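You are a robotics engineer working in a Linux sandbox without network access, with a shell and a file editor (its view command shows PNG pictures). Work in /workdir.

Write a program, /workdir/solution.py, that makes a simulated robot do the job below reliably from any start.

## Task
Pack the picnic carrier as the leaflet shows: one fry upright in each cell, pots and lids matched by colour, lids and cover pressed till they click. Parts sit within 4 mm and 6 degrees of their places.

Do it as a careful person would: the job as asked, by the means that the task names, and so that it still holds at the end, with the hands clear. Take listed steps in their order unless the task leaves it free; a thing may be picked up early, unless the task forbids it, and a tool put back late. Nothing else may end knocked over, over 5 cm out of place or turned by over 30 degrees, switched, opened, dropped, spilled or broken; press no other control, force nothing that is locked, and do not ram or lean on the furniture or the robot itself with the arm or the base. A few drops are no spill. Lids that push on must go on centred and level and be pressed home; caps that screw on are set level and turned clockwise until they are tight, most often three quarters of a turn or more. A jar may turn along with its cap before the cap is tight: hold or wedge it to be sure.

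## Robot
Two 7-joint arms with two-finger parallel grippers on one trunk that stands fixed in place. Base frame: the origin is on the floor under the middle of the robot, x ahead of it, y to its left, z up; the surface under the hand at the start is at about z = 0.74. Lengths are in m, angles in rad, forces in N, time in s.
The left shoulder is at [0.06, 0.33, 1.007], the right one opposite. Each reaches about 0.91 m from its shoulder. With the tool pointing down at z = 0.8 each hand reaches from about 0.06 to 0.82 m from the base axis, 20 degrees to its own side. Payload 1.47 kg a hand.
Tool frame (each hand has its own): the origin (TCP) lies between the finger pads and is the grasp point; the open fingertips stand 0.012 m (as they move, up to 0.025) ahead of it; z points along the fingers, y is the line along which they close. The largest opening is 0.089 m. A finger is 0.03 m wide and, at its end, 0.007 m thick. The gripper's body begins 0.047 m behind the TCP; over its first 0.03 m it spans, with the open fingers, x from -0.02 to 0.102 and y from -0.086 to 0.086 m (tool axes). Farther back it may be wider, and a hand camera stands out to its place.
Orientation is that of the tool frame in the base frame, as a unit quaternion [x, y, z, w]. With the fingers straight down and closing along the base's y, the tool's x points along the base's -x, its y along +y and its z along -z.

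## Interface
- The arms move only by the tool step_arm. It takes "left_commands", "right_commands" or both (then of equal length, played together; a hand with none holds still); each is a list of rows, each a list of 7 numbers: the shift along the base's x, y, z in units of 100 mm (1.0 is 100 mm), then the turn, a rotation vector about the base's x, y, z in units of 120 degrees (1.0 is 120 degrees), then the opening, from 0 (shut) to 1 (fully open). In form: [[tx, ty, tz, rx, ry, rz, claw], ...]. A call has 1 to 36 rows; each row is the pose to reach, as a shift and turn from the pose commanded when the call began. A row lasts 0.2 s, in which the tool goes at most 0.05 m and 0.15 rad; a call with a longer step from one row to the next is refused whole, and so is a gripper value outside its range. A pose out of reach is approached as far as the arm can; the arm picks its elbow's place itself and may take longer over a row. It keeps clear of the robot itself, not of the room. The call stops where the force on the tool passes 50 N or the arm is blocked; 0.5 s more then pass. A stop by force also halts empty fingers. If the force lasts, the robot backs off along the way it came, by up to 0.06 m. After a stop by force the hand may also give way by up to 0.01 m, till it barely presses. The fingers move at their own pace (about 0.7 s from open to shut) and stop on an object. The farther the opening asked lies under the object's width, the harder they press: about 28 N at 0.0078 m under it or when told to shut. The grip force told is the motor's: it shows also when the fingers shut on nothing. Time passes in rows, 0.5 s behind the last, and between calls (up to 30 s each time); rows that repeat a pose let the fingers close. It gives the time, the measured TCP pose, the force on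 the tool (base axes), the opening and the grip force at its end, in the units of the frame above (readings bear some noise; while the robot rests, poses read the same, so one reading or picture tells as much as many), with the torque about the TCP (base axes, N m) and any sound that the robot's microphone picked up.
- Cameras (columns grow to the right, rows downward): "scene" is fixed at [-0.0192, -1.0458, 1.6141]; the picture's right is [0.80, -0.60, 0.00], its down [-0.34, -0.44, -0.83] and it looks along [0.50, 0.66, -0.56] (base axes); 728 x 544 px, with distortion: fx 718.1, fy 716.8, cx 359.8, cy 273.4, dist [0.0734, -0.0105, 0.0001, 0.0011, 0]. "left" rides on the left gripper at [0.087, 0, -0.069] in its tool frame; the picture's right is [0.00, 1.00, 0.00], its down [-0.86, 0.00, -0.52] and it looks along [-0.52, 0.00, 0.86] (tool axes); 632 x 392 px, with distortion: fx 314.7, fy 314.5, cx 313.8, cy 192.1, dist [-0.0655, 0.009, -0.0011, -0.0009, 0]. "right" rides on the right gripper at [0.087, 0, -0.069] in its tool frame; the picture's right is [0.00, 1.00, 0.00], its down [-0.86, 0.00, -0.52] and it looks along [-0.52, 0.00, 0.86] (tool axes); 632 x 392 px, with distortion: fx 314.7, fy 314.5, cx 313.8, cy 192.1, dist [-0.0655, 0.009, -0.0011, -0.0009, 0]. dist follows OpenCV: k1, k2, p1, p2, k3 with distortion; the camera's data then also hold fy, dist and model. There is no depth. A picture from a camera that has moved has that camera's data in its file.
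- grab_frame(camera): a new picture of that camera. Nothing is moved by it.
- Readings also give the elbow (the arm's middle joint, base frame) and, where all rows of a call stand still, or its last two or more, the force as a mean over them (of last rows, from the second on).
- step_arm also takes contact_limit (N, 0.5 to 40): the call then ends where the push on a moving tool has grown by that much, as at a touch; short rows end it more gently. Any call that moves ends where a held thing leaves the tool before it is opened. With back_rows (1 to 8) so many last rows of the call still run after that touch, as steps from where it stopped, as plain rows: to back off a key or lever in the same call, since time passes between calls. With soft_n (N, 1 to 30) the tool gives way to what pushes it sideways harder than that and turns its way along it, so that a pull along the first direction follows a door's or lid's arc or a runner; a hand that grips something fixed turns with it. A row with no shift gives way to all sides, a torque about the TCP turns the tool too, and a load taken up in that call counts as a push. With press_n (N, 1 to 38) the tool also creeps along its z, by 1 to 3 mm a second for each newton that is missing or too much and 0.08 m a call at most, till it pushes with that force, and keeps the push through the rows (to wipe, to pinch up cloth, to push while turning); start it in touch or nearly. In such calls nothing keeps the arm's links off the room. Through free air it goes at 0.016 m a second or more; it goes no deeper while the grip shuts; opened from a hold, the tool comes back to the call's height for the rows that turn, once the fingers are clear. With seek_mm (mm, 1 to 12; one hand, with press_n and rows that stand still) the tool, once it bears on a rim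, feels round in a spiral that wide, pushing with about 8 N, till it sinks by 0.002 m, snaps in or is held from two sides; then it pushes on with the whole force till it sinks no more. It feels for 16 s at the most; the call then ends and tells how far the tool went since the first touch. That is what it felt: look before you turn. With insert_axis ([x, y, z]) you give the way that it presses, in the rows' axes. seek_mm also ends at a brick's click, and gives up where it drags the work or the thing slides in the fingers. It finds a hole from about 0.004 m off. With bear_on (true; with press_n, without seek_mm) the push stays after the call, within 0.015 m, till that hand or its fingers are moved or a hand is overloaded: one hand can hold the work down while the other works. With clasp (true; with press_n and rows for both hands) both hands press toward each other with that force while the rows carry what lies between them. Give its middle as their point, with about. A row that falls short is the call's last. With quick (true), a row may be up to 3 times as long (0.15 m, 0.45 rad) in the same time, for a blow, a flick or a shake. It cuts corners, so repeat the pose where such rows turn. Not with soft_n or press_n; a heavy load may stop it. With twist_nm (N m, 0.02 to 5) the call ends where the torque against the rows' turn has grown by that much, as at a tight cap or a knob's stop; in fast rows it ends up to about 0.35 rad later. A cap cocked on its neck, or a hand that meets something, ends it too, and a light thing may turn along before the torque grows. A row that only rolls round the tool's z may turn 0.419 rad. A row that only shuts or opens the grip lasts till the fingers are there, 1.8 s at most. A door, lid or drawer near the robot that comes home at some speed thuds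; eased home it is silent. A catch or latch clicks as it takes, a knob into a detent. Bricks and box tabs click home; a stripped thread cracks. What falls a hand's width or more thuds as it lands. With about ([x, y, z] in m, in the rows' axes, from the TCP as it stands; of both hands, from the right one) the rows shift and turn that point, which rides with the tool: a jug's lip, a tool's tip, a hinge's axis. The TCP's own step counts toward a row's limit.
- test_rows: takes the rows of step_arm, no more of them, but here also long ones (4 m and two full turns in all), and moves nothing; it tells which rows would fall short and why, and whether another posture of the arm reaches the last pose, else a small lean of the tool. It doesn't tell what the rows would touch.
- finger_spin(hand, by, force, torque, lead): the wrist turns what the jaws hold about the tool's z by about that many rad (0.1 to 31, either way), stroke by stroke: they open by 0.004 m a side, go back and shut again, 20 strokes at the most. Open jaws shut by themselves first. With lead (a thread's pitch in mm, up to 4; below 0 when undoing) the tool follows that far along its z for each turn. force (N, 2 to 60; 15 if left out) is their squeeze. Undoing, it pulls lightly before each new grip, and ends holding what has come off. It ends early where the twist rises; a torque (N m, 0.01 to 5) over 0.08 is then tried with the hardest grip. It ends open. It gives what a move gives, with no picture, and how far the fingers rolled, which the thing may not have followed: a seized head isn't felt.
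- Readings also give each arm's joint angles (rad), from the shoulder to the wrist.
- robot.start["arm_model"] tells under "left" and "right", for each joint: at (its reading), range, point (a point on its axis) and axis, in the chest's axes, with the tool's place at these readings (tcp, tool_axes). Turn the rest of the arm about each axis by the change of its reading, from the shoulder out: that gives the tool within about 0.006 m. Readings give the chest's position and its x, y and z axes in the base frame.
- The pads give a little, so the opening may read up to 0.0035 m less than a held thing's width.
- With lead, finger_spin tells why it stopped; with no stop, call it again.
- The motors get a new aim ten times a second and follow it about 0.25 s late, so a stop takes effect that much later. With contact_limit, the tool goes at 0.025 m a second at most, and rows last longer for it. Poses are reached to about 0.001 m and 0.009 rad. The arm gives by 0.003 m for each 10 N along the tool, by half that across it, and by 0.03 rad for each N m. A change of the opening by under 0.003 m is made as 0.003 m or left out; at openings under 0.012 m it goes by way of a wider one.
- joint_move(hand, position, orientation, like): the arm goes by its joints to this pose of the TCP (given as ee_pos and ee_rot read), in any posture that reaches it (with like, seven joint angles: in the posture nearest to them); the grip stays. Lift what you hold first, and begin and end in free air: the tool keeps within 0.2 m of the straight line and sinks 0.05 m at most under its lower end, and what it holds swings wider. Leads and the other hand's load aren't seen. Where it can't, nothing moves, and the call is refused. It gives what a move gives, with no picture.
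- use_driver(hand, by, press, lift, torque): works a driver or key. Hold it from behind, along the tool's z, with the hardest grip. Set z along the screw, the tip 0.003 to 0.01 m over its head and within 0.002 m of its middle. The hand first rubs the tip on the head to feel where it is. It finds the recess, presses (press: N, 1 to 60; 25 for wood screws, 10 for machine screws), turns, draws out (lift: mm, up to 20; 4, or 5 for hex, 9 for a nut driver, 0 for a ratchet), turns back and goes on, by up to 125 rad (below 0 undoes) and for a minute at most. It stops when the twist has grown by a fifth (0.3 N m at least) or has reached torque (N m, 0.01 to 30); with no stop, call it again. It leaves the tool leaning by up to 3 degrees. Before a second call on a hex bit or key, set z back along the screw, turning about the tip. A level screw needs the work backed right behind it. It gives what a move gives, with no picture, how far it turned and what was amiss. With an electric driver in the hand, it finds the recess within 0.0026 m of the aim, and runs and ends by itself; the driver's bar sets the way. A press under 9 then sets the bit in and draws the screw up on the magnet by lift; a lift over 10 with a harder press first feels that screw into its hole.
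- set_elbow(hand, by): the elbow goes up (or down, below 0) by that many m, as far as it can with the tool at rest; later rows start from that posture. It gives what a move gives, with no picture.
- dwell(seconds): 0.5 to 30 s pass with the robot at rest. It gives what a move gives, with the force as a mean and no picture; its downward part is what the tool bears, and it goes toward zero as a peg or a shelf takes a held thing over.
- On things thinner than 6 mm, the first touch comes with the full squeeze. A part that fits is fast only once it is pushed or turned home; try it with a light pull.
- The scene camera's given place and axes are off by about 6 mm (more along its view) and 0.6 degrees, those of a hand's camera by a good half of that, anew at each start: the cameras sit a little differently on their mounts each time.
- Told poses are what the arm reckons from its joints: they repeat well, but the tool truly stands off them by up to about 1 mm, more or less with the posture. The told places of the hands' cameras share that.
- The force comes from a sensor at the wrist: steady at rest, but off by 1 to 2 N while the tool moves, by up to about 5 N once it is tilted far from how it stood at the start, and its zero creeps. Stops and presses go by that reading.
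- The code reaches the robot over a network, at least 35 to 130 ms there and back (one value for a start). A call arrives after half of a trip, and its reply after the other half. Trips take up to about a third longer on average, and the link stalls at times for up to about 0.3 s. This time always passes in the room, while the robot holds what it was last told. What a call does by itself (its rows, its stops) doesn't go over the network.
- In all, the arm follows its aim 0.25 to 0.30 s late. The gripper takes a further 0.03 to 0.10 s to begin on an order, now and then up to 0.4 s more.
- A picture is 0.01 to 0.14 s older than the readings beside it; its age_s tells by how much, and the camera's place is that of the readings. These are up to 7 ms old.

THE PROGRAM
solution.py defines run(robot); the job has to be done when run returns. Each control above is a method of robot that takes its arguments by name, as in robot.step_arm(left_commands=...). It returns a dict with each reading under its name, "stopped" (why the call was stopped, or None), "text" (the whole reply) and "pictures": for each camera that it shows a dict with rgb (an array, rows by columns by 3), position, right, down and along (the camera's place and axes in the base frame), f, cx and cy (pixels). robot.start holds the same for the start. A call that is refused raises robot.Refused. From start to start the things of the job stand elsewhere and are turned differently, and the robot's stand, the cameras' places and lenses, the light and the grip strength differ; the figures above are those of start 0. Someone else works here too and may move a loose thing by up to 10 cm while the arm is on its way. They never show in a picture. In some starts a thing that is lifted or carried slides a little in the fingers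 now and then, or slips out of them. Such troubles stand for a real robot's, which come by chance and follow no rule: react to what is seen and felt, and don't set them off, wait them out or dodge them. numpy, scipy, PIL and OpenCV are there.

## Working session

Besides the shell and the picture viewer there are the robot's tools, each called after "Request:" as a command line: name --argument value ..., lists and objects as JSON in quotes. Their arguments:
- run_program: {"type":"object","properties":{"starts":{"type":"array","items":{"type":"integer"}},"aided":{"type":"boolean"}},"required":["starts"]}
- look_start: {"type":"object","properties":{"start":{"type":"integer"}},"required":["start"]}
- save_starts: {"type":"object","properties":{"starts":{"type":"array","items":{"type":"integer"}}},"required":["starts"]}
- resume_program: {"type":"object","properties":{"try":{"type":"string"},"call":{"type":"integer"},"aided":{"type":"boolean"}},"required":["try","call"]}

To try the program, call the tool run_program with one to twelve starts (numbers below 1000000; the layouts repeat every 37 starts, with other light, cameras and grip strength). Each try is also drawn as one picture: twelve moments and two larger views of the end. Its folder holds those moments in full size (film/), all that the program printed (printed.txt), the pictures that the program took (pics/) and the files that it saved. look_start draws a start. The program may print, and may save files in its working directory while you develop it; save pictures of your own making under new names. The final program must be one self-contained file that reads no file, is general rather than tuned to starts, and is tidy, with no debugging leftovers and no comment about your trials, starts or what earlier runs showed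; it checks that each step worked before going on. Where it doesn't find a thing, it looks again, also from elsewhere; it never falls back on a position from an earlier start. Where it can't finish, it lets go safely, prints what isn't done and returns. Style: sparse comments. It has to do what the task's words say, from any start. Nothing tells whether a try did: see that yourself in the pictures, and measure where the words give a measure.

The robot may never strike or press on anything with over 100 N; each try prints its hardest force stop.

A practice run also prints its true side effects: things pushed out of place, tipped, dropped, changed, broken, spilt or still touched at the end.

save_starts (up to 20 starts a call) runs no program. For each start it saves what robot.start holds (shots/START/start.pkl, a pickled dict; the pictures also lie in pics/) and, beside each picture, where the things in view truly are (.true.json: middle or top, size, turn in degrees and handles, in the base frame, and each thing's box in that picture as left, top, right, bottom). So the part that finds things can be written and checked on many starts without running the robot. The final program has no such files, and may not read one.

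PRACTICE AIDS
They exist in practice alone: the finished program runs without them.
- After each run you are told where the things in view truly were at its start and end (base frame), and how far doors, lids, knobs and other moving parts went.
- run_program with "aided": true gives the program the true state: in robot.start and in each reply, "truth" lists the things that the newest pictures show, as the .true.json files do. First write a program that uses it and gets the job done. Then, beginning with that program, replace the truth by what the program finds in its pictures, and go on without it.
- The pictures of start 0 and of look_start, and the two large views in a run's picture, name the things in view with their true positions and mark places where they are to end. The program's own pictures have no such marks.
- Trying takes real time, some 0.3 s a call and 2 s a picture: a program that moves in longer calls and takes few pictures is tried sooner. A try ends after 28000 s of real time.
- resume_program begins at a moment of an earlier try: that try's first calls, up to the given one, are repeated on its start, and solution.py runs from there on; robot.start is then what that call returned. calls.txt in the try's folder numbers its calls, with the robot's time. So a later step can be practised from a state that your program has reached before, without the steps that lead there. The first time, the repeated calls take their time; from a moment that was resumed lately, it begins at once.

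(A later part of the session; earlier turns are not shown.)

View /workdir/tmp/end_052.png

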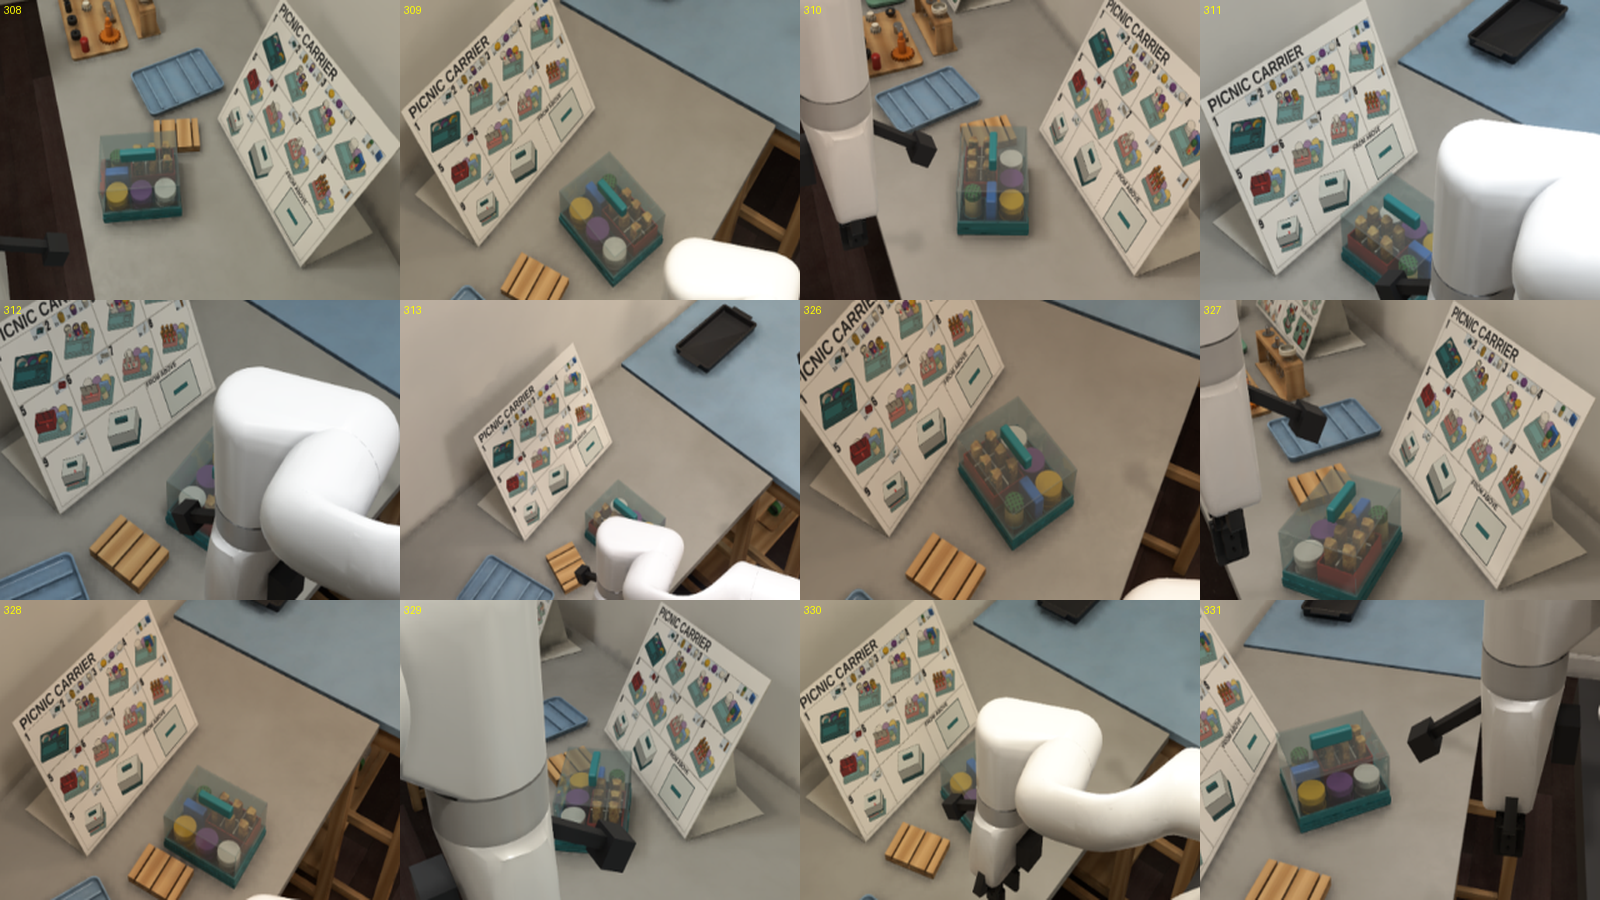

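```bash
cd /workdir && grep -n -E '^\s*#|  # |"""' solution.py | cut -c1-170 | head -230; echo; grep -n -i -E "click|snap|sound" solution.py
```

```text
1:"""Pack the picnic carrier. Lengths are in mm; poses are 4x4 matrices in the robot's base frame."""
21:    """A step did not work out."""
24:# ---------------------------------------------------------------- geometry
52:    """T shifted by twist[:3] and turned by twist[3:] about a point."""
68:    """Distance between two poses, with their turn counted at the end of a lever."""
86:    """Closed polyline of a level rectangle with rounded corners."""
106:    """Vertices of a box with rounded edges."""
112:    """Middles and directions of the short pieces of a polyline."""
131:    """A rigid thing: its solids, the edges that show, and where it has which colour."""
155:        """Which points the shape at T hides from the eye, counting its clear parts or not."""
169:        """Which points lie inside the shape at T."""
179:        """T set straight on the face that the shape stands on."""
184:        """This shape together with others that sit in it."""
192:        """Convex clouds that make up the shape at T, cut short where it slopes."""
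258:# A fry is a wedge whose only parallel faces lie across its x; these are the radii of its end, every 10 degrees.
290:    """Convex pieces of the hand in its tool frame, each between two rectangles (x0, x1, y0, y1, z); fingers first."""
306:    """Points on the surface of a piece of the hand."""
315:# ---------------------------------------------------------------- vision
317:# hue, its tolerance, least and greatest saturation; all against the table's colour
337:    """An undistorted picture of a hand's camera."""
359:        """Pixels per mm at a point."""
378:        """How well each pixel agrees with a named colour, from 0 to 255."""
411:        """Visible edge points of a shape with their picture normals, colours, and whether they bound it."""
435:        """Sharp, pale edges that none of the things accounts for, as complex numbers of twice their angle."""
449:    """The picture's profiles across the edges that a shape at T would show."""
481:        """Pixels along the normals for each unit of a twist about a point."""
485:        """Offsets of the likeliest edges and their weights."""
499:    """The members of a shape at T, each with all that may hide it."""
512:    """Twists, as columns, that span how far a pose may be off: mm and degrees along axes, at the end of a lever."""
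519:    """Try many twists within the spread and return the one whose edges the pictures bear out best."""
538:    """Robust least squares for unknowns in units of their spread, which stand at prior."""
547:    """The pose near start that fits the pictures, and how well it does, from 0 to 1."""
574:    """Poses in an area (x0, x1, y0, y1) and in the given stances at which the colours suggest the shape."""
615:    """Poses of a plate in an area, in any stance over a map of the ground, whose rim runs along stray edges."""
650:    """Where a shape shows a colour; white is told from the table only on top."""
661:    """Points just beside a shape, where its colour should have ended."""
670:    """The share of the ground beside a shape that shows as bare table."""
689:    """Roughly how far the farthest point of a shape lies between two poses that may differ by its symmetry."""
706:    """The pose of a shape near one of the guesses that fits the pictures best, and how well it does."""
726:    """The pose of a fry's end near T, seen from straight above, and how far its outline is off that of a fry."""
749:    """Find how the camera sits on its mount from several views of the base near T; returns the base's pose."""
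773:# ---------------------------------------------------------------- arms
776:    """A tool pose with the camera toward yaw, leaning so that the camera rises."""
819:        """How much farther the arm could stretch at these tool poses."""
826:        """The camera's bearing from straight outward; the wrist cannot roll through 180 degrees."""
833:        """How awkward tool poses are; infinite where they are out of reach."""
850:        """Place, swing of the tool from straight down, and unwound yaw."""
864:        """The way through the poses in steps no longer than given."""
878:        """Whether the arm could go through the poses."""
892:        # Rows count from the commanded pose, which stands off the measured one while the tool pushes.
897:        """Move through the poses. With touch (N), stop at a push that strong and return True."""
923:        """The tool's pose at these joint angles."""
932:        """Bring the joints back to their usual posture; a wrist that is bent back flips only in the arm's plane."""
947:        """A tool pose whose camera has a point ahead of it."""
952:# ---------------------------------------------------------------- planning
968:    """Heights of what stands on the table, on a 1 mm grid and widened by several margins."""
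980:        """How far each tool pose would have to rise for a cloud on the tool to clear everything."""
987:    """Point clouds of the fingers and of the rest of the hand."""
1000:    """Grips, in a shape's frame, that close along y on the patch |x| < half, z0 < z < z1 of the frame at."""
1022:    """Grips on each of the four walls of a box."""
1028:    """Grips with the very tips on two edges of a plate that lies in the xy plane of the frame at."""
1062:    """Poses of the shut fingers whose lowest edge is 3 mm over the origin."""
1072:    """The spots in all the turns that look alike."""
1081:    """The tool poses at which grips meet a thing at one of several spots; they keep clear of its shape, if given."""
1123:    """The best way to take a shape at one of the starts to one of the goals; arms maps each arm to a cost."""
1144:    """Level shifts that bring none of the points onto more of what is taken than they are on now."""
1151:    """Poses on an arch over everything between the tool and its goal, with the cloud no lower than cruise midway."""
1166:    """The lowest concave curve over the heights."""
1173:# ---------------------------------------------------------------- the things on the table
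1181:    """A thing whose pose is kept relative to what carries it; seats are its places in its home's frame."""
1207:        """Where it belongs in its home; a fry makes up for half of the holder's play in the base."""
1213:        """Whether a fry stands too far from its place, or too much turned."""
1226:    """Where everything is, as far as the pictures tell."""
1248:        """Shapes and poses of everything but a thing and what it carries."""
1252:        """A thing's shape with what sits firmly in it, and the loose things that it carries."""
1262:        """Search an area for a thing; returns how well it was seen, or 0 if no better than beat."""
1282:        """Search for a thing that may have fallen, onto the table, onto something else or into its place."""
1291:        # The rim of the base looks like that of a seated cover.
1302:        """Settle which way up a lid is: its closed side shows no edges within the rim."""
1312:        """Look for everything that has no pose yet; returns what is still missing."""
1331:        """Map the bare table top, and what stands on it without being part of the job."""
1348:        """Adjust a thing's pose to the pictures; returns how well they show it there, or 0."""
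1368:        """Refit a fry to a picture from straight above; returns whether it shows the fry standing."""
1379:        """The largest share of a thing's outline that one of the pictures should show."""
1384:        """Refit a thing, or find where on the table it has been slid to; returns how well it was seen, or 0."""
1394:        """Bring the things that stand on the table near a point up to date."""
1401:        """Lose the fries that the pictures should show on the tray but do not; returns them."""
1409:        """Where a thing can be gripped; a divider in its rack gives way by tilting, a fallen fry by rolling."""
1422:        """Where a thing may be let go in its home; the inner cells are best filled first."""
1429:        """The places in the rack that are free for a thing."""
1436:        """Where a thing can be put down and gripped anew: in the open near it, or where both hands get to."""
1451:# ---------------------------------------------------------------- the job
1454:    """Points on the hand and on what it holds, in the tool frame; a load held off its middle may swing down."""
1465:    """T at the height of another pose."""
1475:    # moving
1483:        """Put the arm to use that is best placed to look at a point."""
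1505:        """After a mishap in the block, tell of it and get clear."""
1517:        """The pose T, raised until the hand and its load are clear of everything."""
1529:        """Rise clear of everything and move over it to a clear pose at or above the goal."""
1536:        """Go straight down to T until something is touched; returns how far short of T the tool stopped."""
1547:    # looking
1550:        """A picture, without the haze of the clear cover once that lies between the camera and the base."""
1597:        """Pictures of a point from three sides."""
1607:        """Find a thing near where it was last, else anywhere, else near where it showed faintly from afar."""
1620:        """Refit what a thing is to go into."""
1629:        """Whether a fry is seen standing, from straight above."""
1642:        """Whether the carrier has moved since the fries in it were last checked."""
1646:        """Refit the held thing, which may have slid in the fingers; returns whether it is seen there."""
1662:    # handling
1665:        """The best way to move a thing: home if it can be, else to where it can be gripped anew."""
1687:        """A pose behind a grip from which the camera sees the thing well."""
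1693:        """Look at a thing from close by; returns whether it was where it was thought to be."""
1716:        """Look at a thing and grip it by the plan that choose gives."""
1743:            # Feel for what it lies on, and leave room for the tips to advance as they close.
1756:        """Pick a thing up; returns the spot that it is meant for."""
1765:            # Leaning outward in an end slot, a divider would take the rack along.
1772:        """How to bring the held thing to one of the spots, or just over it, with the grip as it is."""
1775:            # Let go from a slanting hand, a fry lands a little farther along the fingers.
1792:        """Put the held thing down: at the given spot, else at a free one, else where it came from."""
1810:        """Bring the held thing just over one of the spots in a home's frame, by sight; returns the stop, or None."""
1837:        """Put the held thing into a home, starting from a height over one of the spots; returns whether it went in."""
1855:        """Carry a thing home, or to where it can be gripped anew; returns whether it is home."""
1867:        """Bear on one of the spots on a thing with shut fingers; returns the arm and its pose just clear of there."""
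1883:        """Press on the middle of a thing's top; returns how far above its seat it stayed, roughly."""
1890:        """Slide a thing that cannot be gripped toward open space within reach, with the fingertips on its top."""
1900:        # What a thing leans on may come along.
1913:        """Press a thing home if it needs that; returns whether it is."""
1924:        """Whether pictures show a thing at its seat."""
1937:        """Bring a thing home, whatever state it is in; returns whether that worked."""
1957:        """Pack fries, and set anew those that stand off their places; returns whether all are packed."""
1971:        """Slide the carrier by its holder toward the arm that serves the rack, if it is at the end of its reach."""
2000:        """Pack the parts in the leaflet's order; returns those that are not done."""

789:        self.wish, self.hold, self.clicks = SPAN, 0.0, 0
803:        self.clicks += any(line.startswith("heard") and ("snap" in line or "click" in line)
1859:            arm.clicks = 0
1919:            if self.press(thing, force) < -8 or any(arm.clicks for arm in self.arms):
1921:        return any(arm.clicks for arm in self.arms)
```

```bash
cd /workdir && sed -n 1,22p solution.py && sed -n 1905,2026p solution.py
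```

```text
"""Pack the picnic carrier. Lengths are in mm; poses are 4x4 matrices in the robot's base frame."""
from collections import namedtuple
from contextlib import contextmanager, suppress
from copy import copy
from functools import cache
from itertools import combinations, product

import cv2
import numpy as np
from numpy.linalg import inv, norm
from scipy.ndimage import gaussian_filter, gaussian_filter1d, maximum_filter1d
from scipy.spatial.transform import Rotation

TABLE = 740.0
SPAN = 88.9
UP = np.array([0.0, 0.0, 1.0])
PADS = 20 * UP


class Trouble(Exception):
    """A step did not work out."""

            arm, _ = self.touch(thing, spots, 3, np.ptp(heights) + 6)
            start = shifted(arm.T, z=-2)
            arm.go(start, arm.within_reach(shifted(start, *shift)), step=5, touch=12)
            thing.put(shifted(thing.T, *(arm.T - start)[:3, 3]))
        finally:
            thing.lose()

    def fasten(self, thing):
        """Press a thing home if it needs that; returns whether it is."""
        if thing.shape is SHORT:
            return any(self.press(thing, force) < 2.5 for force in (6, 14))
        if thing not in (*self.lids, self.cover):
            return True
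        for force in 24, 34:
            if self.press(thing, force) < -8 or any(arm.clicks for arm in self.arms):
                break
        return any(arm.clicks for arm in self.arms)

    def inspect(self, thing):
        """Whether pictures show a thing at its seat."""
        arm = self.active or self.handy(thing.centre)
        if thing.shape is FRY:
            return self.check_upright(thing, arm)
        self.travel(arm, self.vantage(thing, arm.T))
        view = self.look(arm)
        self.check_home(thing.home, view)
        if self.refit(thing, [view], 2, 2):
            return True
        views = self.circle(thing.centre, 220)
        return self.follow(self.base, views) and self.refit(thing, views, 2, 2, 0.25)

    def pack(self, thing):
        """Bring a thing home, whatever state it is in; returns whether that worked."""
        self.forgive()
        for _ in range(12):
            with self.attempt():
                if thing.T is None:
                    self.recover(thing)
                if thing is self.cover and thing.carrier is None and not thing.askew and self.shaken():
                    self.checked_at = self.base.T
                    if not self.straighten(self.fries):
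                        return False
                    continue
                if thing.seat is None and not self.move(thing):
                    continue
                if self.fasten(thing) and self.inspect(thing):
                    return True
                thing.lose()
                raise Trouble(f"the {thing.name} does not sit right")
        return False

    def straighten(self, fries):
        """Pack fries, and set anew those that stand off their places; returns whether all are packed."""
        for _ in range(3):
            if not all(self.pack(fry) for fry in fries):
                return False
            if not (astray := [fry for fry in fries if fry.astray()]):
                break
            for fry in astray:
                with self.attempt():
                    self.move(fry)
                if not self.pack(fry):
                    return False
        return True

    def draw_near(self):
        """Slide the carrier by its holder toward the arm that serves the rack, if it is at the end of its reach."""
        def slack(point):
            return arm.slack(tool(*point[:2], TABLE + 140, 0))

        def choose(holder):
            arms = dict.fromkeys(self.arms, 0)
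            plan = best_plan(arms, HOLDER, self.starts(holder), [Spot(holder.T)], self.relief(holder))
            if plan.arm is None:
                raise Trouble("no grip on the holder")
            return plan

        arm = min(self.arms, key=lambda a: norm(self.long.centre - a.shoulder))
        centre = self.holder.centre
        if slack(centre) > 12:
            return
        rim = apply(self.base.T, pieces(outline(91, 72, 0), 6)[:, :3])
        taken = ~self.bare | (self.relief(self.base).maps[12] > TABLE + 1)
        if shifts := [s for s in slides(rim, taken, 260) if slack(centre + s) > slack(centre) + 5]:
            shift = max(shifts, key=lambda s: min(slack(centre + s), 45) - 0.1 * norm(s))
            arm = self.take(self.holder, choose).arm
            start = arm.T
            try:
                arm.go(shifted(start, *shift), step=5, touch=18)
            finally:
                self.base.put(shifted(self.base.T, *(arm.T - start)[:3, 3]))
                arm.grip(arm.width + 10)
            self.inspect(self.holder)

    def work(self):
        """Pack the parts in the leaflet's order; returns those that are not done."""
        todo = list(self.parts)
        try:
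            self.survey()
            while todo:
                if todo[0] is self.long and self.long.T is not None:
                    with self.attempt():
                        self.draw_near()
                if todo[0].shape is FRY:
                    todo[:-1] = sorted(todo[:-1], key=lambda fry: np.inf if fry.T is None else fry.centre[0])
                if not (self.straighten(todo[:1]) if todo[0].shape is FRY else self.pack(todo[0])):
                    break
                todo.pop(0)
        except Exception as trouble:
            print(trouble)
        for arm in self.arms:
            if arm.load:
                self.use(arm)
                with suppress(Trouble):
                    self.set_down(arm)
        self.park()
        return todo or [fry for fry in self.fries if fry.astray(4, 6)]


def run(robot):
    left = Job(robot).work()
    print("not done: " + ", ".join(thing.name for thing in left) if left else "the carrier is packed")
```

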